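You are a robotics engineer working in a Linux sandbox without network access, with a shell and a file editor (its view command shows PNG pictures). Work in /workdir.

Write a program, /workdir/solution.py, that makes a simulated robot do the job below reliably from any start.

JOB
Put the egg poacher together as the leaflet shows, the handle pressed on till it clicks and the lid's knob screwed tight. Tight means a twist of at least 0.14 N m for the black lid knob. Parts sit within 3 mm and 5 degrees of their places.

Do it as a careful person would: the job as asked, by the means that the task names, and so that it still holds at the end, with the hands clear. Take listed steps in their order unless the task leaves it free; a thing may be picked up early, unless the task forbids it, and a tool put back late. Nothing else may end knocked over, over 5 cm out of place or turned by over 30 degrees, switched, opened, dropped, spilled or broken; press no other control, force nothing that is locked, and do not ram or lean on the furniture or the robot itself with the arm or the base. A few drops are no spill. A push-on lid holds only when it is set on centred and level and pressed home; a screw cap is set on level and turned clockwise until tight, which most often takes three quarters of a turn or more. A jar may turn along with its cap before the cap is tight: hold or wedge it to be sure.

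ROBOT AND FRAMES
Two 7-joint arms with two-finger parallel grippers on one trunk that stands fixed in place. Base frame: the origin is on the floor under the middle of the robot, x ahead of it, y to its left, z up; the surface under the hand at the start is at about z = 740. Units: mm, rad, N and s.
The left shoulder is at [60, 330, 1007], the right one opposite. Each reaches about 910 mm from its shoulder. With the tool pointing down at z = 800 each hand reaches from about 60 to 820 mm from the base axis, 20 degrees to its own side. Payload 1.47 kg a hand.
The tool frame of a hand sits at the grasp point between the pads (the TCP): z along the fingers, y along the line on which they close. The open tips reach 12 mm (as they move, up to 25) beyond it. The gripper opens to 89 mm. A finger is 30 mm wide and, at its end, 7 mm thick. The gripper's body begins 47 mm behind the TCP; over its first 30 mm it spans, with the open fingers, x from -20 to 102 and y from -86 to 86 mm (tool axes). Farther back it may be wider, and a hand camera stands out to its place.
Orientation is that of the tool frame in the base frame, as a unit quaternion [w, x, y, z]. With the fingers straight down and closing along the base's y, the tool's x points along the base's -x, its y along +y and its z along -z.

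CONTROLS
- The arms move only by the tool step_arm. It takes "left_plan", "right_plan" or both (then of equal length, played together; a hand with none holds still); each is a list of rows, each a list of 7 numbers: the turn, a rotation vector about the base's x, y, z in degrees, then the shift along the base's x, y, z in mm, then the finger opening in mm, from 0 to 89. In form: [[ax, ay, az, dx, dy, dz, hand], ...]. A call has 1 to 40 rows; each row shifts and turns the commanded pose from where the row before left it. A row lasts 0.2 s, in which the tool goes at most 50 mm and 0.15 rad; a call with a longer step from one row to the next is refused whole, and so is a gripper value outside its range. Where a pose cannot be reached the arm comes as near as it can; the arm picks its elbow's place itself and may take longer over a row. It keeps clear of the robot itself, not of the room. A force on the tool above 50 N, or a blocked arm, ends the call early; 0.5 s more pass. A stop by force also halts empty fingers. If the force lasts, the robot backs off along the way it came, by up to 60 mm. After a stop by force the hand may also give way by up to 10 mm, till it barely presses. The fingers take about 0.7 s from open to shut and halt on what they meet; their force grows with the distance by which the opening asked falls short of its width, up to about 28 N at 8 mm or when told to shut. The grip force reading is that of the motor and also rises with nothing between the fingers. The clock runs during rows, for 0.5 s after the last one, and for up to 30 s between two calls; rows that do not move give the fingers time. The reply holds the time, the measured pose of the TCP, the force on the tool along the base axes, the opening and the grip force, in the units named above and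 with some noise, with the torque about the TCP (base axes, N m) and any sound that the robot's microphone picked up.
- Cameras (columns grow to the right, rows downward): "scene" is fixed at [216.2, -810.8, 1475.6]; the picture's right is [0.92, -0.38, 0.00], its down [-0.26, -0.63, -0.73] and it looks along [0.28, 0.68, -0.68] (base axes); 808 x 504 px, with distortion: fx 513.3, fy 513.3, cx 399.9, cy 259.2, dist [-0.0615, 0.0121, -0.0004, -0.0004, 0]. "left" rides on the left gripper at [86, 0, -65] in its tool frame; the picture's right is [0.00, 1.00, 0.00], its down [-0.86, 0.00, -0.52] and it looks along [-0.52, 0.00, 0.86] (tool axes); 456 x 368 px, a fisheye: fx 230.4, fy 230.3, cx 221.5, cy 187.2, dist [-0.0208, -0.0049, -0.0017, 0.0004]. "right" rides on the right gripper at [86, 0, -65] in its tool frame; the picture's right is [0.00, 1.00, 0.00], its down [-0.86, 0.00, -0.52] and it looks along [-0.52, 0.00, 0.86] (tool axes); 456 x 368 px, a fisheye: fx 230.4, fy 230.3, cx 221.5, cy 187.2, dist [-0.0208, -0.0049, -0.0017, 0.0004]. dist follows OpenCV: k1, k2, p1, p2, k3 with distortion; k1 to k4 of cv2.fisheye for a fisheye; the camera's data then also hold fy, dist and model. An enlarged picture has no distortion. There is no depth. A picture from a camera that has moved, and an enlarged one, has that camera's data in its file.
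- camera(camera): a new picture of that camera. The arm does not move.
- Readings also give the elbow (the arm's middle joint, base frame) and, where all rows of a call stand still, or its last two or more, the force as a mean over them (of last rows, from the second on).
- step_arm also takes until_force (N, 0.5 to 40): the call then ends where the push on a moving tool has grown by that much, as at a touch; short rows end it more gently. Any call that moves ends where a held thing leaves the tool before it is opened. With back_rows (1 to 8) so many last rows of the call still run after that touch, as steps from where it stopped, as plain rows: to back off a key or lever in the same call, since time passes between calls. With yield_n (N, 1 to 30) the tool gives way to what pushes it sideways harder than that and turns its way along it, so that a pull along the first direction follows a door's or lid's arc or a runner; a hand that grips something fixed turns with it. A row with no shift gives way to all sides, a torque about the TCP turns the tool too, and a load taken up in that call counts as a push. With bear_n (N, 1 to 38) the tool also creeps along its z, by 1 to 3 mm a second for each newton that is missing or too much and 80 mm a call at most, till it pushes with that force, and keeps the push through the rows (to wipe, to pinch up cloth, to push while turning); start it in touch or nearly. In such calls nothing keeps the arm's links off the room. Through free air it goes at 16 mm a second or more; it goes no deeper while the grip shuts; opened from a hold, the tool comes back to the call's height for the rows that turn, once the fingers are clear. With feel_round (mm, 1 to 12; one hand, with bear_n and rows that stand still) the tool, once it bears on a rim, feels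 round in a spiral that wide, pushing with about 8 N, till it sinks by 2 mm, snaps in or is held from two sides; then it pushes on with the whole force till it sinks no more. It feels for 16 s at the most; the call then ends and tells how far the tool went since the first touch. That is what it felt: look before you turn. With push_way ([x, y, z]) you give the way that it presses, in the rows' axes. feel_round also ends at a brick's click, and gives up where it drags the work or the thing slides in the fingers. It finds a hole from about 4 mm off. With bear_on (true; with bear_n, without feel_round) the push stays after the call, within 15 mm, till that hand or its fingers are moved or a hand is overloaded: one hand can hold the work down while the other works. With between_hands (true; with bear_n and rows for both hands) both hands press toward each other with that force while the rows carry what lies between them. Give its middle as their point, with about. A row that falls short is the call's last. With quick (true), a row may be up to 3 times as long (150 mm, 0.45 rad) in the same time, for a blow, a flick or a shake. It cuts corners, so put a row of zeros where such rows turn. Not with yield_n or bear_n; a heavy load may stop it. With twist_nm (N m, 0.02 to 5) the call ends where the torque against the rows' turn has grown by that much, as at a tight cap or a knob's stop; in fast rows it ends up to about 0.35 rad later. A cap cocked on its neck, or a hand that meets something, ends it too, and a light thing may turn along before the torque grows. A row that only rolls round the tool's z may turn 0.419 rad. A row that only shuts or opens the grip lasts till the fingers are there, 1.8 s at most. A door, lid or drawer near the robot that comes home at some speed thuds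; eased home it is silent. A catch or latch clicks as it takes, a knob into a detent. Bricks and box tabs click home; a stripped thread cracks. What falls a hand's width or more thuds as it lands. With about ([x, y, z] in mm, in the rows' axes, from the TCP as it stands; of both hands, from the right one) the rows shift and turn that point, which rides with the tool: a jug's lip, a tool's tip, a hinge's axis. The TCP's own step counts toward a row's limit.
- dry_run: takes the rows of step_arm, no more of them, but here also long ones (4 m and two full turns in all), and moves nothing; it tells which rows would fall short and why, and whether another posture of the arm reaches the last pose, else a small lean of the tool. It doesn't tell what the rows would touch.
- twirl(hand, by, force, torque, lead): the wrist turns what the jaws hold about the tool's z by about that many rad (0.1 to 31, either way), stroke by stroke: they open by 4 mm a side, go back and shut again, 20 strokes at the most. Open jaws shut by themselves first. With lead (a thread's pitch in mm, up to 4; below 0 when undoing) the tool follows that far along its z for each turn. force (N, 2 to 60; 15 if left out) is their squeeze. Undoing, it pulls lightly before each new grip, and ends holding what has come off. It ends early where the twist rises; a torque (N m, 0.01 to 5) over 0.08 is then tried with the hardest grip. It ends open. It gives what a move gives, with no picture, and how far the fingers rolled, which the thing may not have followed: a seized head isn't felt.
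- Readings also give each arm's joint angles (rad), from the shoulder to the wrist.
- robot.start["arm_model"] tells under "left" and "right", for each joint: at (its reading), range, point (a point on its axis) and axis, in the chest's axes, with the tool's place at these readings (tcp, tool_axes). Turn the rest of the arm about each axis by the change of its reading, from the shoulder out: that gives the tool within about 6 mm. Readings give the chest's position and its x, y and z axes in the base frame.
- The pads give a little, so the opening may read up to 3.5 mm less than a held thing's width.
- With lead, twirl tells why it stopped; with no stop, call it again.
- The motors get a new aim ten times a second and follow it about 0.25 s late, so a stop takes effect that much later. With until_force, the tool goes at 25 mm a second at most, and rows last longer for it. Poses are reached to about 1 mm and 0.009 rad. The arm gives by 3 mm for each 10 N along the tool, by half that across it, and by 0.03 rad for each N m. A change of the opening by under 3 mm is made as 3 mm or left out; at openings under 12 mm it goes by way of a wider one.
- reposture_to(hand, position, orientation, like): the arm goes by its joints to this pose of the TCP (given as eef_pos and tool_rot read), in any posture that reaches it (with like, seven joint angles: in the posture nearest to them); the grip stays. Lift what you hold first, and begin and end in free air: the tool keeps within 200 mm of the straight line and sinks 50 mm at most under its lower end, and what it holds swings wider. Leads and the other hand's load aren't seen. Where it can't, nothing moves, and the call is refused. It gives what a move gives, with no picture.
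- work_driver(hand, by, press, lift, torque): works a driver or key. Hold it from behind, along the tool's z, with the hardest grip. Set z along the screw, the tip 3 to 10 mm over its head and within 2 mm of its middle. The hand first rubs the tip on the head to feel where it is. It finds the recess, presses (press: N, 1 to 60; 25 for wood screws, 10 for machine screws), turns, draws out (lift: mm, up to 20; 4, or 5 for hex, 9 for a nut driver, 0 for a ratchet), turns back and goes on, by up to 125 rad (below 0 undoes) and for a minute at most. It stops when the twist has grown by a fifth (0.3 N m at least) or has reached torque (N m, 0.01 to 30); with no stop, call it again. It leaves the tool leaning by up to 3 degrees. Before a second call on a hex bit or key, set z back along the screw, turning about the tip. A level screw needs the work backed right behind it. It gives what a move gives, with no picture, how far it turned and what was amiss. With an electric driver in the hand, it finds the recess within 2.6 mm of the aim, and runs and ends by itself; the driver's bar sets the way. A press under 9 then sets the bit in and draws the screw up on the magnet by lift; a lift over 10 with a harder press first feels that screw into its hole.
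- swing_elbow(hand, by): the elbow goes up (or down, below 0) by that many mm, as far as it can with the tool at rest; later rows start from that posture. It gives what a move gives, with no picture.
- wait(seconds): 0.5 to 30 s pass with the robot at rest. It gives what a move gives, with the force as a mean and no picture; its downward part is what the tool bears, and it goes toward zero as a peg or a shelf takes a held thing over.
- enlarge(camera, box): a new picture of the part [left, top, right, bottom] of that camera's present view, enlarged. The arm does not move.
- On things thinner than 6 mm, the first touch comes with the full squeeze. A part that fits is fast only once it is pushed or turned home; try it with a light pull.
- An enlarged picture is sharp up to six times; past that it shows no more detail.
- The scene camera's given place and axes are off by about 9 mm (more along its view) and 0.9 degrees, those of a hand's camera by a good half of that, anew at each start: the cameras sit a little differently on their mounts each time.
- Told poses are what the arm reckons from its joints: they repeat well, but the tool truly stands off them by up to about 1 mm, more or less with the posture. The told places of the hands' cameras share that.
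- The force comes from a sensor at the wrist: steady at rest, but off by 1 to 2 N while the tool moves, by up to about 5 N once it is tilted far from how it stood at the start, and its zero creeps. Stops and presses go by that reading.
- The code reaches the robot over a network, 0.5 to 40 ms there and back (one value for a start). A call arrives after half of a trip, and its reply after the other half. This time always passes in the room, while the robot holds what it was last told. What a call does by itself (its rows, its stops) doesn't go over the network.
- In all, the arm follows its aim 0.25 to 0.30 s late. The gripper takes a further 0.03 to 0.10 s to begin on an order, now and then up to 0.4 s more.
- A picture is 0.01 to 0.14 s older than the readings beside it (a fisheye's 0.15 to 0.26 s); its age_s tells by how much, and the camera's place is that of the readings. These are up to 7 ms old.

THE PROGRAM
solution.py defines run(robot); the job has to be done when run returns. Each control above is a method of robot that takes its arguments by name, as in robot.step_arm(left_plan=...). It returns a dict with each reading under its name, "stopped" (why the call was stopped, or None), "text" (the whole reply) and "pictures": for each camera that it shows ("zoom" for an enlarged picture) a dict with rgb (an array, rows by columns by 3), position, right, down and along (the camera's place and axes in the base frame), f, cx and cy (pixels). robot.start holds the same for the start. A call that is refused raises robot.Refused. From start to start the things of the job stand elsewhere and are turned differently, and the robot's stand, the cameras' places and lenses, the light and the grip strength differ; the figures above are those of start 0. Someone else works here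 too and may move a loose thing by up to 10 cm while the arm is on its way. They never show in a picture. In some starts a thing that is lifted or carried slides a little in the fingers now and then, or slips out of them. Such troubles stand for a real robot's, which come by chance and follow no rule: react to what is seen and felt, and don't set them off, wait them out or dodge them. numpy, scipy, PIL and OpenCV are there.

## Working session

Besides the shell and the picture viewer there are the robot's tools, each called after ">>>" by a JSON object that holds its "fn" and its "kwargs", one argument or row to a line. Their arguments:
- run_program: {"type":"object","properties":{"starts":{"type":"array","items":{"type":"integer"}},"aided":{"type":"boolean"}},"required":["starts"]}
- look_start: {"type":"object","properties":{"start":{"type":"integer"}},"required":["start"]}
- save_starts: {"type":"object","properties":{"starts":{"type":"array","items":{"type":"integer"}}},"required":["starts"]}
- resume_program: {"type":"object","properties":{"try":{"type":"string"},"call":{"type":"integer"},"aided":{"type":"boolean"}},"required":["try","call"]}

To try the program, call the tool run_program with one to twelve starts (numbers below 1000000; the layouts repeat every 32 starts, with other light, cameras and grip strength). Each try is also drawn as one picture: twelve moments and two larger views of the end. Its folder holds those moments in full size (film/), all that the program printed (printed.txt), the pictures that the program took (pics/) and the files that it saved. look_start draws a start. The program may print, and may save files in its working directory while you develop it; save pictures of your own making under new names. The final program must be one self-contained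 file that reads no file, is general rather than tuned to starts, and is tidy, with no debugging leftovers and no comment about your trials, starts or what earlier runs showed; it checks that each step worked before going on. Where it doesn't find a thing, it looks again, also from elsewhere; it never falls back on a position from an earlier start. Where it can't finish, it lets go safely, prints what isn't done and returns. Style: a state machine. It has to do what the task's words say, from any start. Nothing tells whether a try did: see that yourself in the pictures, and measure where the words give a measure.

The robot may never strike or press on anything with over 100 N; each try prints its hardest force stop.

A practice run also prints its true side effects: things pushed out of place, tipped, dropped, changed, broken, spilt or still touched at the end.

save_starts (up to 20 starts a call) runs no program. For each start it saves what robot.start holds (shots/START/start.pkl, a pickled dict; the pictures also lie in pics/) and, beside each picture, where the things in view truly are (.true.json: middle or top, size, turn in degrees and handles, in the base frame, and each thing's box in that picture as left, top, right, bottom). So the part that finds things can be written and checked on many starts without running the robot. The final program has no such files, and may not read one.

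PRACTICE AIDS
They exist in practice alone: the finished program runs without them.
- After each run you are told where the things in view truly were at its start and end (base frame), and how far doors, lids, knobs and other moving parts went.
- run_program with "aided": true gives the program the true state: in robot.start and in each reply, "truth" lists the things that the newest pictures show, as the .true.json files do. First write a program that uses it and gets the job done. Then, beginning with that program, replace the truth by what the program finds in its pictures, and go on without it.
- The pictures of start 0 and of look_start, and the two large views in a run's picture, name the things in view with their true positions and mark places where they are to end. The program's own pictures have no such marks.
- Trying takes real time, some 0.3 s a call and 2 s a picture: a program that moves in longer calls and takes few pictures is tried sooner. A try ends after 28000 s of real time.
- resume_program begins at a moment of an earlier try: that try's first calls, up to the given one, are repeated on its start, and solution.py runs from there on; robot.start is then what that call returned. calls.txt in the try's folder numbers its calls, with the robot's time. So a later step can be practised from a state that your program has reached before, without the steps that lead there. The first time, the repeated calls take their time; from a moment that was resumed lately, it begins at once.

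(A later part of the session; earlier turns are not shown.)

```bash
cd /workdir; cat src/f_eyes.py
```

```text
# --------------------------------------------------------------------------------- seeing

FAIR_FIT, GOOD_FIT, CLEAR_FIT = 0.45, 0.55, 0.68      # shares of an outline that must be matched
SLIDES = (      # ranges in the tool frame: a part sinks, swings about the pads or spins between them
    (1, 0, 11, 0, 0, 0), (1.5, 0, 1, 0, 14, 0), (1.5, 0, 1, 0, 0, 14))


def over_pan(kind):
    """A part's solids as they show over the pan, where only the lid's rim has green behind it."""
    return LID.solids[:1] if kind is LID else on_any_ground(kind.solids)


def accept(part, fit, least=FAIR_FIT):
    part.doubtful = fit.quality < least
    if part.doubtful:
        raise Trouble(f"the {part.kind.name} is not where it was expected")
    part.pose = fit.pose


def fit_cup(view, pose, reach):
    pose = fit_standing([view], CUP.solids[:-1], pose, reach).pose
    return fit_standing([view], CUP.solids, find_tab(view, pose), 0, 3)


class Eyes:
    """Finds and measures things with the hands' cameras.

    Each arm has small errors of its own, so the hand that will act is the one that measures.
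    """

    def __init__(self, scene, hands, motion):
        self.scene, self.hands, self.motion = scene, hands, motion
        self.wide_views = []
        self.surveys = 0

    # The whole table.

    def survey(self):
        """Looks over the table with both hands, from other places each time."""
        dx, dy, dz = ((0, 0, 0), (-50, 30, -40), (20, -40, -30))[self.surveys % 3]
        self.surveys += 1
        self.wide_views = []
        for hand in self.hands:
            for x, y, z, twist in ((540, 330, 1080, -90), (620, 380, 1040, 0),
                                   (620, 100, 1040, 0), (510, 210, 1080, 75)):
                self.motion.travel(hand, hand.within_reach(hand.join(
                    [x + dx, (y + dy) * hand.side, z + dz, 0, 0, 0, twist * hand.side])))
                self.wide_views.append(hand.look())
        self.map_table()

    def map_table(self):
        scene, table = self.scene, TableMap(self.wide_views)
        scene.corners, scene.taken = table.corners, []
        leaflet = table.find_leaflet()
        if leaflet is not None:
            scene.leaflet = leaflet
        pose = table.find(PAN)
        if pose is None:
            raise Trouble("the pan is not found")
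        scene.pan = Part(PAN, pose)
        for part in scene.assembly()[1:]:
            table.erase(part.points, 10)
        poses = [(kind, table.find(kind)) for kind in PARTS for _ in range(scene.missing(kind))]
        scene.loose = [Part(kind, pose) for kind, pose in poses if pose is not None]

    def search_pan(self, kind):
        """Looks in the pan for parts of a kind that are neither on the table nor known to be seated."""
        scene, hand = self.scene, self.nearest_hand(self.scene.pan)
        self.measure_pan(hand)
        for seat in scene.seats(kind)[:kind.count]:
            if scene.lost(kind):
                part = Part(kind, seat)
                with suppress(Trouble):
                    self.measure_seated(hand, part)
                    scene.loose.append(part)

    def search_astray(self, kind):
        """Guesses where a part is that lies on or against something."""
        scene, table = self.scene, TableMap(self.wide_views)
        table.find_leaflet()
        for part in scene.assembly() + scene.loose:
            if part.kind in BLACK or kind not in BLACK:
                table.erase(apply(part.pose, PAN_HULL) if part.kind is PAN else part.points)
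        pose = table.find_astray(kind)
        if pose is None:
            return
        part = Part(kind, pose, doubtful=True)
        if kind not in BLACK and scene.in_pan(part) and part.on_table:
            part.pose = upright(*pose[:2, 3], TABLE_Z + LID_SEAT)
        scene.loose.append(part)

    def calibrate(self, hand):
        """Learns how the camera sits, by looking at one large part from all round."""
        def poses(part):
            for twist, spot in ((135, (10, -25, 170)), (45, (40, 40, 180)), (0, (100, 0, 250)),
                                (-45, (30, -40, 170)), (-135, (10, 25, 170))):
                facing = bearing(part.middle - hand.shoulder) + twist * hand.side
                above = (*part.pose[:2, 3], TABLE_Z + (50 if part.kind is PAN else 0))
                yield hand.within_reach(tool_pose(above, facing) @ pose_of(-np.array(spot)))

        def effort(part):
            distance = np.linalg.norm((part.middle - hand.shoulder)[:2])
            return abs(distance - 480) + (150 if part.kind is PAN else 0)

        part = min(self.scene.of(LID) + self.scene.of(RACK) + [self.scene.pan], key=effort)
        views = []
        for pose in poses(part):
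            self.motion.travel(hand, pose)
            views.append(hand.look(part.points, 18))
        if calibrate(views, part.kind, part.pose) < 0.25:
            hand.camera.mount = np.eye(4)
            raise Trouble(f"the {part.kind.name} is not where it was expected")
        hand.camera.calibrated = True

    # Single parts.

    def nearest_hand(self, part):
        return min(self.hands, key=lambda hand: np.linalg.norm(part.middle - hand.shoulder))

    def look_down_on(self, hand, part, margin, side=None):
        """A picture of the part from above, or aslant from a side, as nearly as the hand can manage."""
        middle, size = part.middle, np.ptp(part.points, axis=0).max() / 2 + margin
        aslant = 0 if side is None else 35
        options = []
        for facing, pitch, extra in product(range(0, 360, 30), (0, 15, 30), (0, 30, 70)):
            distance = min(60 + 1.5 * size, 260) + extra + aslant
            slant = max(pitch + aslant, np.degrees(np.arctan(size / distance)) - 12)
            ray = pose_of(turn=(0, -slant, 0))[:3, 2]
            tool = tool_pose(middle, facing, pitch) @ pose_of(-EYE_IN_TOOL - distance * ray)
            turn = abs(hand.twist(tool) - hand.twist(hand.pose))
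            askew = (slant - pitch) * (part.kind is CUP) if side is None else abs(wrap(facing - side)) / 15
            options.append((hand.strain(tool) + turn / 150 + pitch / 30 + extra / 30 + askew, tool))
        tool = cheapest(options, lambda tool: 0 if self.motion.room(hand, tool) > 20 else np.inf)[1]
        if tool is None:
            raise Trouble(f"the {hand.name} hand can't get over the {part.kind.name}")
        self.motion.travel(hand, tool)
        return self.past_pan(hand.look(part.points, margin), part)

    def past_pan(self, view, part):
        """The view without the pan and its handle, where they may hide a loose part on the table."""
        pan = self.scene.pan.pose
        if part in self.scene.loose and part.on_table:
            for solid in self.pan_solids()[1:]:
                view.hide(apply(pan, solid.points), 3)
            if (view.eye - pan[:3, 3])[:2] @ heading(bearing(part.middle - pan[:3, 3])) < PAN_RADIUS:
                view.hide(apply(pan, PAN_HULL), 4)
        return view

    def inspect(self, hand, part):
        """Measures a part that is known only roughly."""
        view = self.look_down_on(hand, part, 15)
        if part.kind is CUP:
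            fit = fit_cup(view, part.pose, 15)
        else:
            poses = [part.pose]
            if part.kind is HANDLE:
                poses.append(part.pose @ upright(2 * HANDLE_MIDDLE, yaw=180))
            fit = best_fit(fit_standing([view], part.kind.solids, pose, 14, 6) for pose in poses)
        if part.kind is HANDLE and find_slot([view], fit.pose)[2, 2] < 0:
            part.doubtful = True
            raise Trouble("the handle lies on its back")
        accept(part, fit, FAIR_FIT if part.kind in (RACK, HANDLE) else CLEAR_FIT)

    def inspect_doubtful(self, hand, part):
        """Finds out from all sides whether a part stands, leans or has fallen over."""
        front = bearing(part.middle - hand.shoulder)
        views = [self.look_down_on(hand, part, 35, side) for side in (front - 120, front, None, front + 120)]
        part.kind, part.pose = part.kind.original or part.kind, part.pose @ part.kind.rest
        if part.kind in BLACK:
            accept(part, fit_tumbled(views, part.kind, part.pose), GOOD_FIT)
        else:
            guesses = [part.pose] + [part.pose @ leaning(part.kind, 10, way) for way in range(0, 360, 60)]
            fits = [fit_leaning(views, part.kind, pose) for pose in guesses]
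            if part.kind is RACK and self.scene.in_pan(part):
                fits.append(fit_wedged(views, self.scene.pan.pose))
            accept(part, best_fit(fits), CLEAR_FIT)
        if part.kind is HANDLE:
            part.pose = find_slot(views, part.pose)
        part.kind, part.pose = resting(part.kind, part.pose)

    def look_past_load(self, hand, points=None, margin=0):
        view = hand.look(points, margin)
        if hand.load:
            view.hide(Part(hand.load.kind, hand.pose @ hand.held).points, 1.5)
        return view

    def confirm(self, hand, part):
        """Measures the part again from just above it."""
        solids = part.kind.solids if part.on_table else over_pan(part.kind)
        turn = {CUP: 1, HANDLE: 3, RACK: 3}.get(part.kind, 0)
        view = self.past_pan(self.look_past_load(hand, part.points, 8), part)
        accept(part, fit_standing([view], solids, part.pose, 6, turn))

    def pan_solids(self):
        """What shows of the pan: its rim or the lid's, and its bracket or the handle on that."""
        rim, *handle = PAN.solids
        for part in self.scene.seated:
            if part.kind is HANDLE:
                handle = [solid.moved(part.pose, 0) for solid in HANDLE.solids]
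            if part.kind is LID:
                rim = replace(LID.solids[0].moved(part.pose, 1), opaque=True)
        return [rim, *handle]

    def measure_pan(self, hand):
        pan, solids = self.scene.pan, self.pan_solids()
        view = self.look_down_on(hand, Part(replace(PAN, solids=solids), pan.pose), 15)
        accept(pan, fit_standing([view], solids, pan.pose, 12, 4))

    def confirm_pan(self, hand):
        """Measures the pan again from just above it, if enough of it shows past the load."""
        pan, view = self.scene.pan, self.look_past_load(hand)
        fit = likeliest(*(fit_standing([view], self.pan_solids(), pan.pose, reach, 0.3) for reach in (0, 5)))
        if fit.visible > 60:
            accept(pan, fit)

    def measure_lug(self, views):
        pan = self.scene.pan
        accept(pan, fit_standing(views, PAN.solids, pan.pose, 3, 0.5, upright(LUG_RADIUS, 0, LUG_TOP)))

    def measure_load(self, hand):
        """Finds how the part lies in the fingers. It has slid if that fits the picture clearly better."""
        part = hand.load
        part.pose = hand.pose @ hand.held
        view = hand.look(part.points, 12)
        solids = part.kind.solids if part.gap([self.scene.pan]) > -20 else over_pan(part.kind)
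        pads = inverse(hand.held) @ pose_of((0, 0, 15))
        spin = {CUP: 1, RACK: 1, HANDLE: 0.2}.get(part.kind, 0)
        kept = fit_outline([view], solids, part.pose, (3, 0, 0, 0, 0, 0), (3, 1.5, 1, 0.5, 2, 1.5 * spin), pads)
        slid = [fit_outline([view], solids, part.pose, ranges, (1, 1.5, 0.7 * ranges[2], 3, 8, 8 * spin), pads)
                for ranges in SLIDES if spin == 1 or not ranges[5]]
        accept(part, likeliest(kept, *slid), 0.35)
        hand.held = inverse(hand.pose) @ part.pose

    def measure_seated(self, hand, part):
        """Measures a part that lies in or on the pan."""
        view = self.look_down_on(hand, part, 15)
        if part.kind is CUP:
            accept(part, fit_cup(view, part.pose, 5))
        elif part.kind is RACK:
            accept(self.scene.pan, fit_standing([view], self.pan_solids(), self.scene.pan.pose, 5, 1))
            accept(part, fit_standing([view], over_pan(RACK)[1:], part.pose, 5, 45))
        elif part.kind is LID:
            accept(part, fit_standing([view], over_pan(LID), part.pose, 12), CLEAR_FIT)
        else:
            accept(part, fit_standing([view], part.kind.solids, part.pose, 5), CLEAR_FIT)
```

```bash
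cd /workdir; cat src/g_plan.py
```

```text
# ------------------------------------------------------------------------------- planning

HANDLE_SPOTS = (0, 45, 90, 135)
HANDLE_BULGES = (0, 110)        # a steeply leaning finger finds no hold where the handle tapers


def cheapest(options, extra):
    """The best of (cost, option) pairs, where extra(option) adds a cost that is slow to find."""
    best = np.inf, None
    for cost, option in sorted(options, key=lambda pair: pair[0]):
        if cost >= best[0]:
            break
        best = min(best, (cost + extra(option), option), key=lambda pair: pair[0])
    return best


def gap_between(points, others):
    return np.linalg.norm(points[:, None] - others, axis=2).min()


@dataclass(eq=False)
class Grip:
    """A way to hold a part."""
    hand: Hand
    kind: Kind
    facing: float
    pitch: float
    along: float = 0    # from the part's origin, the way it faces
    skew: float = 0     # by which the closing fingers turn the part

    def __post_init__(self):
        kind, (c, s) = self.kind, heading(self.pitch)
        past = kind.grip_z - kind.tip_z
        height = max(kind.grip_z, kind.floor_z + past * c + 15 * abs(s))
        spot = self.along * heading(self.facing)
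        self.tool = (tool_pose((*spot, height), self.facing, self.pitch)
                     @ pose_of((0, 0, past - fingertip(kind.width))))
        self.turn = upright(*spot, yaw=self.skew) @ upright(*-spot)
        self.opening = min(89, round(kind.opening + 0.9 * abs(self.skew)))

    def taking(self, pose):
        """The tool's pose for taking a part at this pose."""
        return pose @ self.turn @ self.tool


class Planner:
    """Chooses hands, grips and places that the arms reach with ease and that leave room."""

    def __init__(self, scene, hands):
        self.scene, self.hands = scene, hands

    def strain(self, hand, tool):
        return (hand.strain(tool) + hand.strain(shifted(tool, z=45))) / 2

    def crowding(self, tool, opening, obstacles):
        points = gripper_points(opening)
        placed = apply(tool, points)
        room = min(self.scene.clearance(placed, obstacles), placed[points[:, 2] < -30, 2].min() - TABLE_Z - 10)
        return max(0, 14 - room) / 2 if room > 2 else np.inf

    def taking_costs(self, part, grips):
        options = []
        for grip in grips:
            tool = grip.taking(part.pose)
            cost = self.strain(grip.hand, tool)
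            if cost < np.inf and apply(tool, gripper_points(part.kind.width))[:, 2].min() > TABLE_Z - 1:
                cost += self.crowding(tool, grip.opening, self.scene.obstacles(part))
                cost += 6 * sum(apart(tool, failed)[0] < 15 and abs(tool[:, 1] @ failed[:, 1]) > 0.9
                                for failed in self.scene.failed_grips)
                turn = abs(grip.hand.twist(tool) - grip.hand.twist(grip.hand.pose))
                cost += abs(grip.pitch) / 10 + abs(grip.skew) / 4 + 10 * abs(tool[2, 1]) + turn / 400
                options.append((cost, grip))
        return [(cost, grip) for cost, grip in options if cost < np.inf]

    def direct(self, part):
        """The cost, and the grip and seat, for taking a part to the pan in one go."""
        kind = part.kind
        facings = (0, 180) if kind in (CUP, HANDLE) else range(0, 360, 20)
        grips = [Grip(hand, kind, facing, pitch)
                 for hand, facing, pitch in product(self.hands, facings, kind.pitches)]
        options = []
        for (cost, grip), seat in product(self.taking_costs(part, grips), self.scene.seats(kind)):
            hand, tool = grip.hand, seat @ grip.tool
            turn = abs(hand.twist(tool) - hand.twist(grip.taking(part.pose)))
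            tab_hard_to_see = kind is CUP and grip.facing == 0
            cost += self.strain(hand, tool) + abs(grip.pitch) / 8 + turn / 400 + tab_hard_to_see
            options.append((cost, (grip, seat)))
        return cheapest(options, lambda way: self.crowding(
            way[1] @ way[0].tool, way[0].opening, self.scene.others(part)))

    def free_places(self, part, tipped, berth):
        """Poses on the bare table, a berth away from the pan; those that suit both arms first."""
        scene = self.scene
        others = scene.others(part) + scene.taken
        pan = scene.assembly() + [scene.handle_room()]
        spots = sorted(product(range(310, 700, 30), range(-480, 481, 30)),
                       key=lambda spot: np.hypot(spot[0] - 440, 0.6 * spot[1]))
        centred = shifted(tipped, x=-apply(tipped, part.kind.middle)[0])
        for spot in spots:
            trials = [Part(part.kind, upright(*spot, TABLE_Z, yaw) @ centred) for yaw in range(0, 360, 30)]
            poses = [trial.pose for trial in trials if trial.gap(pan) > 30 + berth and trial.gap(others) > 30
                     and scene.inside_table(trial.points).min() > 25 and scene.clearance(trial.points) > 25]
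            if poses:
                yield poses

    def easiest_grips(self, part, holds):
        grips = [Grip(hand, part.kind, *hold) for hold in holds for hand in self.hands]
        return sorted(self.taking_costs(part, grips), key=lambda pair: pair[0])[:8]

    def relay(self, part):
        """The cost, and the grip and place, for moving a part to where it is easy to take."""
        kind = part.kind
        pitches = [pitch for pitch in (0, 10, -10, 20, -20, 30, 40, 50) if kind is not LID or pitch <= 20]
        if HANDLE in (kind, kind.original) and kind is not ON_HEAD:
            holds = [(facing, pitch, along * heading(facing)[0], skew)
                     for facing, pitch, skew in product((0, 180), pitches, (0, 15, -15, 30, -30))
                     for along in (HANDLE_SPOTS if pitch <= 20 else HANDLE_BULGES)]
        elif kind.tipping:
            holds = [(facing, pitch, 7 * np.sign(pitch), skew) for facing, pitch, skew
                     in product((0, 180), pitches, range(-45, 46, 15))]
        else:
            holds = product(range(0, 360, 15), pitches)
        return self.best_place(part, self.easiest_grips(part, holds))

    def righting_grips(self, part):
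        return self.easiest_grips(part, [(180 * (pitch < 0), pitch, 7 * np.sign(pitch), skew)
                                         for pitch, skew in product(part.kind.pitches, (0, 15, -15))])

    def rescue(self, part):
        """The grip and place for a part that leans or has fallen over, or None."""
        kind, way = part.kind, None
        if kind is CUP and self.scene.in_pan(part) and tilt_of(part.pose) > 8:
            return self.pinch(part)
        if part.lies_flat:
            way = self.best_place(part, self.righting_grips(part), leaning(kind, kind.tipping, 0))[1]
        way = way or self.relay(part)[1]
        if way is None and (kind.original or kind) in (CUP, KNOB):
            return self.as_it_leans(part, (0, 180))
        return way

    def pinch(self, cup):
        """A cup that is wedged in the pan is taken by its wall: high up, clear of tab, post and rim."""
        def room(way):
            from_tab = wrap(bearing(cup.pose[2, :2]) + way)
            finger = apply(cup.pose, (*45 * heading(from_tab), CUP_FLANGE))
            radius = np.linalg.norm((finger - self.scene.pan.pose[:3, 3])[:2])
            return min(radius - 28, 84 - radius, (abs(from_tab) - 50) / 2, 0) - abs(way) / 50

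        way = max(range(-60, 61, 15), key=room)
        return self.as_it_leans(cup, (way - 90, way + 90), grip=(*31 * heading(way), CUP_FLANGE),
                                width=9, opening=19)

    def as_it_leans(self, part, facings, **hold):
        """The grip and place for moving a round part, without turning it up, to where it can settle."""
        kind, pose = part.kind.original or part.kind, part.pose @ part.kind.rest
        part.kind = kind.fallen(np.degrees(np.arccos(pose[2, 2])), spin=-bearing(pose[2, :2]), **hold)
        part.pose = pose @ inverse(part.kind.rest)
        return self.best_place(part, self.easiest_grips(part, product(facings, (0, 15, 30))))[1]

    def next_cost(self, part, pose):
        """How hard the part will be to take again once it is put down at this pose."""
        was = part.kind, part.pose
        part.kind, part.pose = resting(part.kind, pose)
        if not part.lies_flat:
            cost = 0
        elif part.kind.tipping:
            cost = min([cost - 4 for cost, _ in self.righting_grips(part)], default=np.inf)
        else:
            cost = self.direct(part)[0]
        part.kind, part.pose = was
        return np.clip(cost - 3, 0, 50)

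    def best_place(self, part, takes, tipped=np.eye(4), berth=0):
        """The cost, and the grip and place, for setting a part down with one of these grips."""
        obstacles = self.scene.others(part) + self.scene.assembly()

        def afterwards(way):
            grip, pose = way
            cost = self.crowding(pose @ grip.tool, grip.opening, obstacles)
            return cost + self.next_cost(part, pose) if cost < np.inf else cost

        best = np.inf, None
        for rank, poses in zip(range(40), self.free_places(part, tipped, berth)):
            if not takes or best[0] < takes[0][0] + 0.5 + rank / 10:
                break
            options = [(cost + self.strain(grip.hand, pose @ grip.tool)
                        + abs(grip.hand.twist(pose @ grip.tool)) / 400, (grip, pose))
                       for cost, grip in takes for pose in poses]
            options = sorted([option for option in options if option[0] < best[0]], key=lambda pair: pair[0])
            best = min(best, cheapest(options[:4], afterwards), key=lambda pair: pair[0])
        return best

    def escape(self, part):
        """The shortest level shift that takes the part from under what overhangs it."""
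        scene = self.scene
        if part.lies_flat:
            for distance in range(0, 130, 5):
                trials = [Part(part.kind, shifted(part.pose, *distance * heading(way)))
                          for way in range(0, 360, 20)]
                best = max(trials, key=lambda trial: min(trial.gap(scene.assembly()),
                                                         trial.gap(scene.others(part)) + 6))
                if best.gap(scene.assembly()) > 4:
                    return best.pose[:3, 3] - part.pose[:3, 3]
        return np.zeros(3)

    def press_poses(self):
        """Two hands with their poses: one holds the pan down, one presses on the handle's head."""
        pan = self.scene.pan.pose

        def options(hand, spots):
            for (rank, spot), facing, pitch in product(enumerate(spots), range(0, 360, 30), (0, 12, -12)):
                tool = (tool_pose(apply(pan, spot), yaw_of(pan) + facing, pitch)
                        @ pose_of((15 * np.sign(pitch), 0, -fingertip(0))))
                cost = self.strain(hand, tool) + abs(pitch) / 5 + abs(hand.twist(tool)) / 300 + 0.7 * bool(rank)
                if cost < np.inf:
                    yield cost + self.crowding(tool, 0, self.scene.loose), hand, tool

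        def nearness(pair):
            grippers = gap_between(*(apply(tool, gripper_points(0)[::2]) for _, tool in pair))
            arms = gap_between(*(np.linspace(hand.shoulder, hand.shoulder + hand.to_wrist(tool), 30)[:, :2]
                                 for hand, tool in pair))
            if grippers < 40 or arms < 90:
                return np.inf
            return max(0, 110 - grippers) / 10 + max(0, 160 - arms) / 10

        floor = [(-55, 0, PAN_FLOOR), (-35, 40, PAN_FLOOR), (-35, -40, PAN_FLOOR)]
        head = [(LUG_RADIUS, 0, BRACKET_TOP + HANDLE_TOP)]
        pairs = [(hold[0] + press[0], (hold[1:], press[1:]))
                 for holder, presser in (self.hands, self.hands[::-1])
                 for hold, press in product(options(holder, floor), options(presser, head))]
        pair = cheapest(pairs, nearness)[1]
        if pair is None:
            raise Trouble("the hands can't both reach the pan")
        return pair
```

```bash
cd /workdir; cat src/h_job.py
```

```text
# ------------------------------------------------------------------------------- handling

EASY = 7                # a plan that costs more than this is replaced by a relay, if there is one
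FARTHEST_MOVE = 100     # by which someone else may have moved the pan


def search_pattern(step, rings):
    """Offsets on a grid, from the middle outward."""
    grid = [np.array(cell) * step for cell in product(range(-rings, rings + 1), repeat=2)]
    return sorted((cell for cell in grid if np.hypot(*cell) < (rings + 0.3) * step), key=np.linalg.norm)


class Handling:
    """Takes parts, carries them and puts them down."""

    def __init__(self, scene, motion, eyes, planner):
        self.scene, self.motion, self.eyes, self.planner = scene, motion, eyes, planner

    def take(self, part, grip):
        hand, kind = grip.hand, part.kind
        hover = max(part.top + 14, LOWEST_TRAVEL) - part.pose[2, 3] - kind.tip_z
        self.scene.failed_grips.append(grip.taking(part.pose))      # until it has worked
        hand.grip(grip.opening)
        self.motion.travel(hand, shifted(grip.taking(part.pose), z=hover))
        self.eyes.confirm(hand, part)
        tool = grip.taking(part.pose)
        hand.move(shifted(tool, z=hover))
        blocked = hand.lower(tool) and hand.pose[2, 3] > tool[2, 3] + (8 if kind.original else 2)
        if not blocked:
            hand.grip(kind.width - 6)
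        if blocked or not hand.holds(kind.width):
            part.doubtful = True
            raise Trouble(f"the fingers did not get hold of the {kind.name}")
        self.scene.failed_grips.pop()
        hand.load, hand.held = part, inverse(hand.pose) @ part.pose @ grip.turn
        hand.held[1, 3] = inverse(grip.tool)[1, 3]
        escape = self.planner.escape(part)
        if escape.any():
            hand.rise(2)
            if hand.follow(hand.path([shifted(hand.pose, *escape)], 4), until_force=5):
                raise Trouble(f"the {kind.name} is stuck")
        hand.move(hand.within_reach(shifted(hand.pose, z=max(30, LOWEST_TRAVEL - part.pose[2, 3]))), speed=15)
        if not kind.tipping:
            self.eyes.measure_load(hand)

    def carry(self, hand, goal, height):
        """Brings the load over its goal."""
        self.motion.travel(hand, hand.within_reach(shifted(goal, z=height) @ inverse(hand.held)))

    def lower_load(self, hand, goal):
        """Lowers the load by touch. Gives the height over its goal at which it came to rest."""
        tool = goal @ inverse(hand.held)
        hand.move(shifted(tool, z=hand.pose[2, 3] - tool[2, 3]))
        if not hand.lower(tool, beyond=8):
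            raise Trouble(f"there is nothing under the {hand.load.kind.name}")
        return (hand.pose @ hand.held)[2, 3] - goal[2, 3]

    def let_go(self, hand, pose):
        part = hand.load
        hand.rise(0.5)
        hand.grip(min(84, part.kind.opening))
        hand.load, part.pose = None, pose
        hand.rise(max(15, part.top + 15 - hand.lowest()))

    def set_down(self, hand, place):
        self.carry(hand, place, LOWEST_TRAVEL - TABLE_Z)
        with suppress(Trouble):
            self.eyes.measure_load(hand)
        if self.lower_load(hand, place) > 15:
            self.scene.taken.append(Part(hand.load.kind, place))
            raise Trouble(f"something is under the {hand.load.kind.name}")
        self.let_go(hand, place)

    def relay(self, part, way):
        grip, place = way
        self.take(part, grip)
        self.set_down(grip.hand, place)

    def empty(self, hand):
        """Frees the hand after a step has gone wrong. What it still holds goes on the table."""
        part = hand.load
        if part:
            hand.rise(20)
        if part and hand.holds(part.kind.width):
            grip = Grip(hand, part.kind, 0, 0)
            grip.tool = inverse(hand.held)
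            way = (self.planner.best_place(part, [(0, grip)], berth=FARTHEST_MOVE)[1]
                   or self.planner.best_place(part, [(0, grip)])[1])
            if way is None:
                raise Trouble(f"there is no free place for the {part.kind.name}")
            self.set_down(hand, way[1])
        elif part:
            self.scene.dropped = part.kind.original or part.kind
        hand.load = None
        hand.grip(min(89, round(hand.opening) + 15))

    def fetch(self, part):
        """Takes a part, after a relay if need be. Gives the hand and the seat in the pan's frame."""
        planner, eyes = self.planner, self.eyes
        if part.on_table:
            eyes.inspect(eyes.nearest_hand(part), part)
        cost, way = planner.direct(part)
        if cost > EASY:
            relay_cost, relay = planner.relay(part)
            if relay_cost < cost:
                self.relay(part, relay)
                eyes.inspect(relay[0].hand, part)
                cost, way = planner.direct(part)
        if way is None:
            raise Trouble(f"the {part.kind.name} is out of reach")
        grip, seat = way
        in_pan = inverse(self.scene.pan.pose) @ seat
        if part.on_table:
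            eyes.measure_pan(grip.hand)
        self.take(part, grip)
        return grip.hand, in_pan

    def lay_in(self, part):
        """Lays the rack, a cup or the lid in the pan. A cup is let go once the fingers touch the rack."""
        pan = self.scene.pan
        hand, in_pan = self.fetch(part)
        for _ in range(3):
            self.carry(hand, pan.pose @ in_pan, PAN_RIM + 18 - in_pan[2, 3])
            self.eyes.measure_load(hand)
            self.eyes.confirm_pan(hand)
            height = self.lower_load(hand, pan.pose @ in_pan)
            on_rack = hand.lowest() < pan.pose[2, 3] + RACK_SEAT + 5
            if height < 3 or part.kind is CUP and (height < 8 or on_rack):
                return self.let_go(hand, pan.pose @ in_pan)
        raise Trouble(f"the {part.kind.name} does not come to rest at its place")

    def turn_cup(self, cup, angle):
        """Turns a cup in its hole, with the fingertips pressed lightly on its flange."""
        angle = np.clip(1.2 * angle, -40, 40)

        def turned(tool, by):
            return cup.pose @ upright(yaw=by) @ inverse(cup.pose) @ tool

        options = []
        for hand, facing, pitch in product(self.motion.hands, (0, 180), CUP.pitches):
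            touch = (tool_pose((0, 0, CUP_FLANGE + abs(pitch) / 4), facing, pitch)
                     @ pose_of((0, 0, -fingertip(60))))
            strain = hand.strain(cup.pose @ touch) + hand.strain(turned(cup.pose @ touch, angle))
            options.append((strain + abs(pitch) / 2, hand, touch))
        cost, hand, touch = min(options, key=lambda option: option[0])
        if cost == np.inf:
            raise Trouble("the cup is out of reach")
        hand.grip(60)
        self.motion.travel(hand, shifted(cup.pose @ touch, z=35))
        self.eyes.confirm(hand, cup)
        tool = cup.pose @ touch
        hand.move(shifted(tool, z=35))
        if not hand.lower(tool, beyond=4) or hand.pose[2, 3] > tool[2, 3] + 5:
            raise Trouble("the fingers did not get down on the cup's flange")
        hand.follow([turned(shifted(hand.pose, z=-1.2), by) for by in np.linspace(0, angle, 7)])
        hand.rise(35)
        cup.pressed = True

    def slip_over(self, hand, goal, peg, step):
        """Feels for the spot at which the load sinks over a peg that stands this high above its goal."""
        for offset in search_pattern(step, 3):
            tool = goal @ upright(*offset) @ inverse(hand.held)
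            hand.settle(shifted(tool, z=peg + 3))
            hand.lower(tool, beyond=3, force=3)
            if (hand.pose @ hand.held)[2, 3] < goal[2, 3] + peg - 4:
                return
            hand.rise(3)
        raise Trouble(f"the {hand.load.kind.name} does not go on")

    def stroke(self, hand, spot, angle, step, push):
        """Grips the knob and turns it clockwise. Gives the angle turned, and whether it got tight."""
        start = hand.join([*spot, 0, 0, 0, angle / 2])
        hand.move(shifted(hand.pose, z=spot[2] - hand.pose[2, 3]), start)
        hand.settle(start)
        hand.grip(0)
        if not hand.holds(KNOB.width):
            raise Trouble("the fingers did not get hold of the knob")
        tight = hand.play([[0, 0, -step, 0, 0, 0]] * (angle // step), bear_n=push, twist_nm=TIGHT)
        turned = angle / 2 - hand.twist(hand.pose)
        hand.grip(52)
        return turned, tight


# ------------------------------------------------------------------------------------ job

TIGHT = 0.24            # N m
LEAST_TURN = 720        # a knob that stops sooner is cocked on its stud
NEARLY_HOME = 850
RUNNING_IN, TIGHTENING = (300, 12, 6), (120, 5, 14)     # turn of a stroke, turn of a row, push
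MOST_STEPS, MOST_REPEATS = 150, 6


class State(Enum):
    SURVEY = auto()
    CALIBRATE = auto()
    STAND_UP = auto()
    MAKE_ROOM = auto()
    HOOK_HANDLE = auto()
    PRESS_HANDLE = auto()
    SEAT_RACK = auto()
    SEAT_CUP = auto()
    SEAT_LID = auto()
    CHECK_SEAT = auto()
    SET_KNOB = auto()
    SCREW_KNOB = auto()
    RECOVER = auto()
    DONE = auto()


class Job:
    """The state machine. Each state does one step, checks it and names the next state."""

    def __init__(self, robot):
        readings = dict(robot.start)
        self.failures = (Trouble, robot.Refused)
        self.hands = [Hand(robot, name, readings) for name in ("left", "right")]
        self.scene = Scene()
        self.motion = Motion(self.scene, self.hands)
        self.planner = Planner(self.scene, self.hands)
        self.eyes = Eyes(self.scene, self.hands, self.motion)
        self.handling = Handling(self.scene, self.motion, self.eyes, self.planner)
        self.knob_turn = 0
        self.knob_tight = False

    def run(self):
        state, troubles = State.SURVEY, Counter()
        for _ in range(MOST_STEPS):
            try:
                state = getattr(self, state.name.lower())()
            except self.failures as trouble:
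                print(f"{state.name}: {trouble}")
                troubles[state, str(trouble), len(self.scene.seated)] += 1
                state = State.RECOVER
            if state is State.DONE or max(troubles.values(), default=0) > MOST_REPEATS:
                break
        self.withdraw()
        undone = [words for _, words in self.still_to_do()]
        print("Not done: " + "; ".join(undone) if undone else "The egg poacher is put together.")

    def still_to_do(self):
        missing = self.scene.missing
        clicked = not missing(HANDLE) and any(hand.heard_snap for hand in self.hands)
        return [(state, words) for state, words, due in (
            (State.HOOK_HANDLE, "the handle is not on its lug", missing(HANDLE)),
            (State.PRESS_HANDLE, "the handle has not clicked", not clicked),
            (State.SEAT_RACK, "the rack is not in", missing(RACK)),
            (State.SEAT_CUP, f"{missing(CUP)} of the cups are not in", missing(CUP)),
            (State.SEAT_LID, "the lid is not on", missing(LID)),
            (State.SET_KNOB, "the knob is not on", missing(KNOB)),
            (State.SCREW_KNOB, "the knob is not tight", not self.knob_tight)) if due]

    def next_step(self):
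        if not all(hand.camera.calibrated for hand in self.hands):
            return State.CALIBRATE
        if self.scene.doubtful():
            return State.STAND_UP
        if self.scene.missing(HANDLE) and self.in_the_way():
            return State.MAKE_ROOM
        if self.scene.unchecked():
            return State.CHECK_SEAT
        return next((state for state, _ in self.still_to_do()), State.DONE)

    def in_the_way(self):
        """The parts that would lie under the handle once it is on."""
        return [part for part in self.scene.loose
                if part.kind is not HANDLE and part.gap([self.scene.handle_room()]) < 10]

    def choose(self, kind):
        parts = self.scene.of(kind)
        if not parts:
            raise Trouble(f"no {kind.name} is found")
        return min(parts, key=lambda part: part.middle[0])

    # The states.

    def survey(self):
        """Maps the table, and searches further if the part that is due, or a dropped one, is not on it."""
        scene = self.scene
        self.eyes.survey()
        due = {State.HOOK_HANDLE: HANDLE, State.SEAT_RACK: RACK, State.SEAT_CUP: CUP,
               State.SEAT_LID: LID, State.SET_KNOB: KNOB}.get(self.next_step())
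        if due and scene.lost(due):
            self.eyes.search_pan(due)
        for kind in PARTS:
            if kind in (due, scene.dropped) and scene.lost(kind):
                self.eyes.search_astray(kind)
        scene.dropped = None
        return self.next_step()

    def calibrate(self):
        for hand in self.hands[::-1]:
            if not hand.camera.calibrated:
                self.eyes.calibrate(hand)
        self.eyes.map_table()
        return self.next_step()

    def stand_up(self):
        """Looks well at a doubtful part. If it leans or has fallen over, sets it upright on the table."""
        part = self.scene.doubtful()[0]
        try:
            self.eyes.inspect_doubtful(self.eyes.nearest_hand(part), part)
        finally:
            part.doubtful = False
        if part.lies_flat:
            part.pose = upright(*part.pose[:2, 3], max(TABLE_Z, part.pose[2, 3]), yaw_of(part.pose))
        if part.lies_flat and not part.kind.tipping:
            return self.next_step()
        if part.kind is CUP and not self.scene.missing(RACK):
            seat = self.scene.nearest_seat(part)
            if apart(part.pose, seat)[0] < 6:
                part.pose = upright(*seat[:3, 3], yaw_of(part.pose))
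                return State.CHECK_SEAT
        way = self.planner.rescue(part)
        if way is None:
            raise Trouble(f"the {part.kind.name} has tumbled out of reach")
        self.handling.relay(part, way)
        part.kind, part.pose = resting(part.kind, part.pose)
        part.doubtful = part.kind.tipping and part.lies_flat
        return State.STAND_UP if part.doubtful else State.SURVEY

    def make_room(self):
        part = self.in_the_way()[0]
        self.eyes.inspect(self.eyes.nearest_hand(part), part)
        way = self.planner.relay(part)[1]
        if way is None:
            raise Trouble(f"the {part.kind.name} can't be moved out of the handle's way")
        self.handling.relay(part, way)
        return self.next_step()

    def hook_handle(self):
        handle, pan = self.choose(HANDLE), self.scene.pan
        hand, in_pan = self.handling.fetch(handle)
        views = []
        for side in (-50, 50):
            self.handling.carry(hand, pan.pose @ in_pan @ upright(y=side), 35)
            views.append(hand.look(apply(pan.pose, PAN.solids[1].points), 6))
        self.eyes.measure_lug(views)
        self.handling.carry(hand, pan.pose @ in_pan, 35)
        self.eyes.measure_load(hand)
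        self.handling.slip_over(hand, pan.pose @ in_pan, LUG_TOP - BRACKET_TOP, 0.5)
        self.handling.let_go(hand, pan.pose @ in_pan)
        self.scene.seat(handle)
        return self.next_step()

    def press_handle(self):
        """One hand holds the pan down by its floor while the other presses on the handle's head."""
        self.eyes.measure_pan(self.eyes.nearest_hand(self.scene.handle_room()))
        (holder, hold), (presser, press) = self.planner.press_poses()
        for hand in self.hands:
            hand.grip(0)
        self.motion.travel(holder, shifted(hold, z=PAN_RIM + 25))
        if not holder.lower(hold, beyond=5) or holder.pose[2, 3] > hold[2, 3] + 4:
            raise Trouble("the pan's floor is not where it was expected")
        holder.play([[0] * 6] * 4, bear_n=20, bear_on=True, push_way=[0, 0, -1])
        self.motion.cross(presser, shifted(press, z=25))
        if not presser.lower(press, beyond=4):
            raise Trouble("the handle is not on the lug")
        for push in (34, 38):
            if not presser.heard_snap:
                presser.play([[0] * 6] * 8, bear_n=push, push_way=[0, 0, -1])
        presser.rise(40)
        self.motion.park(presser)
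        holder.rise(PAN_RIM + 25)
        if not presser.heard_snap:
            raise Trouble("the handle did not click")
        return self.next_step()

    def seat_rack(self):
        self.handling.lay_in(self.choose(RACK))
        return State.CHECK_SEAT

    def seat_cup(self):
        self.handling.lay_in(self.choose(CUP))
        return State.CHECK_SEAT

    def seat_lid(self):
        self.handling.lay_in(self.choose(LID))
        return State.CHECK_SEAT

    def check_seat(self):
        """Looks at a part that lies in the pan. A cup is turned right; rack and lid are laid in anew."""
        part = self.scene.unchecked()[0]
        self.eyes.measure_seated(self.nearest_now(part), part)
        seat = self.scene.nearest_seat(part)
        distance, angle = apart(part.pose, seat)[0], wrap(yaw_of(seat) - yaw_of(part.pose))
        if part.kind is CUP and distance > 6:
            raise Trouble("the cup is not in its hole")
        if part.kind is CUP and (abs(angle) > 2.5 or distance > 2.6 and not part.pressed):
            self.handling.turn_cup(part, angle)
        elif part.kind is RACK and (distance > 1.8 or abs(angle) > 1.8) or part.kind is LID and distance > 4:
            self.handling.lay_in(part)
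        else:
            self.scene.seat(part)
        return self.next_step()

    def set_knob(self):
        knob = self.choose(KNOB)
        hand, in_pan = self.handling.fetch(knob)
        lid, seat = self.scene.mounted(LID), self.scene.pan.pose @ in_pan
        seat[:2, 3] = lid.pose[:2, 3]
        self.handling.carry(hand, seat, 30)
        self.eyes.measure_load(hand)
        self.eyes.confirm(hand, lid)
        seat[:2, 3] = lid.pose[:2, 3]
        self.handling.slip_over(hand, seat, STUD_TOP - LID_BOSS, 0.8)
        self.handling.let_go(hand, seat)
        self.scene.seat(knob)
        return self.next_step()

    def screw_knob(self):
        """Runs the knob in with a light push, then tightens it with a push that keeps the lid from turning."""
        knob, lid = self.scene.mounted(KNOB), self.scene.mounted(LID)
        hand = self.nearest_now(knob)
        height = (knob.pose @ Grip(hand, KNOB, 0, 0).tool)[2, 3] + 1
        hand.grip(KNOB.opening)
        self.motion.travel(hand, hand.join([*lid.pose[:2, 3], height + 35, 0, 0, 0, 90]))
        self.eyes.confirm(hand, lid)
        spot = np.array([*lid.pose[:2, 3], height])
        if hand.lower(hand.join([*spot, 0, 0, 0, 90])):
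            raise Trouble("the fingers met something beside the knob")
        stopped_before = False
        for _ in range(16):
            stroke = TIGHTENING if stopped_before or self.knob_turn > NEARLY_HOME else RUNNING_IN
            turned, stopped = self.handling.stroke(hand, spot, *stroke)
            self.knob_turn += turned
            stays_tight = stopped_before and stopped and turned < 45
            if stays_tight:
                break
            stopped_before = stopped
        hand.rise(40)
        if not stays_tight or self.knob_turn < LEAST_TURN:
            raise Trouble("the knob does not run home")
        self.knob_tight = True
        return self.next_step()

    def recover(self):
        for hand in self.hands:
            self.handling.empty(hand)
        return State.STAND_UP if self.scene.doubtful() else State.SURVEY

    def nearest_now(self, part):
        return min(self.hands, key=lambda hand: np.linalg.norm(hand.pose[:3, 3] - part.middle))

    def withdraw(self):
        """Leaves both hands empty and clear."""
        for hand in self.hands:
            with suppress(*self.failures):
                self.handling.empty(hand)
            if hand.load:
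                with suppress(*self.failures):
                    hand.lower(shifted(hand.pose, z=TABLE_Z - hand.pose[2, 3]))
                with suppress(*self.failures):
                    self.handling.let_go(hand, hand.pose @ hand.held)
        for hand in self.hands:
            with suppress(*self.failures):
                self.motion.park(hand)


def run(robot):
    Job(robot).run()
```

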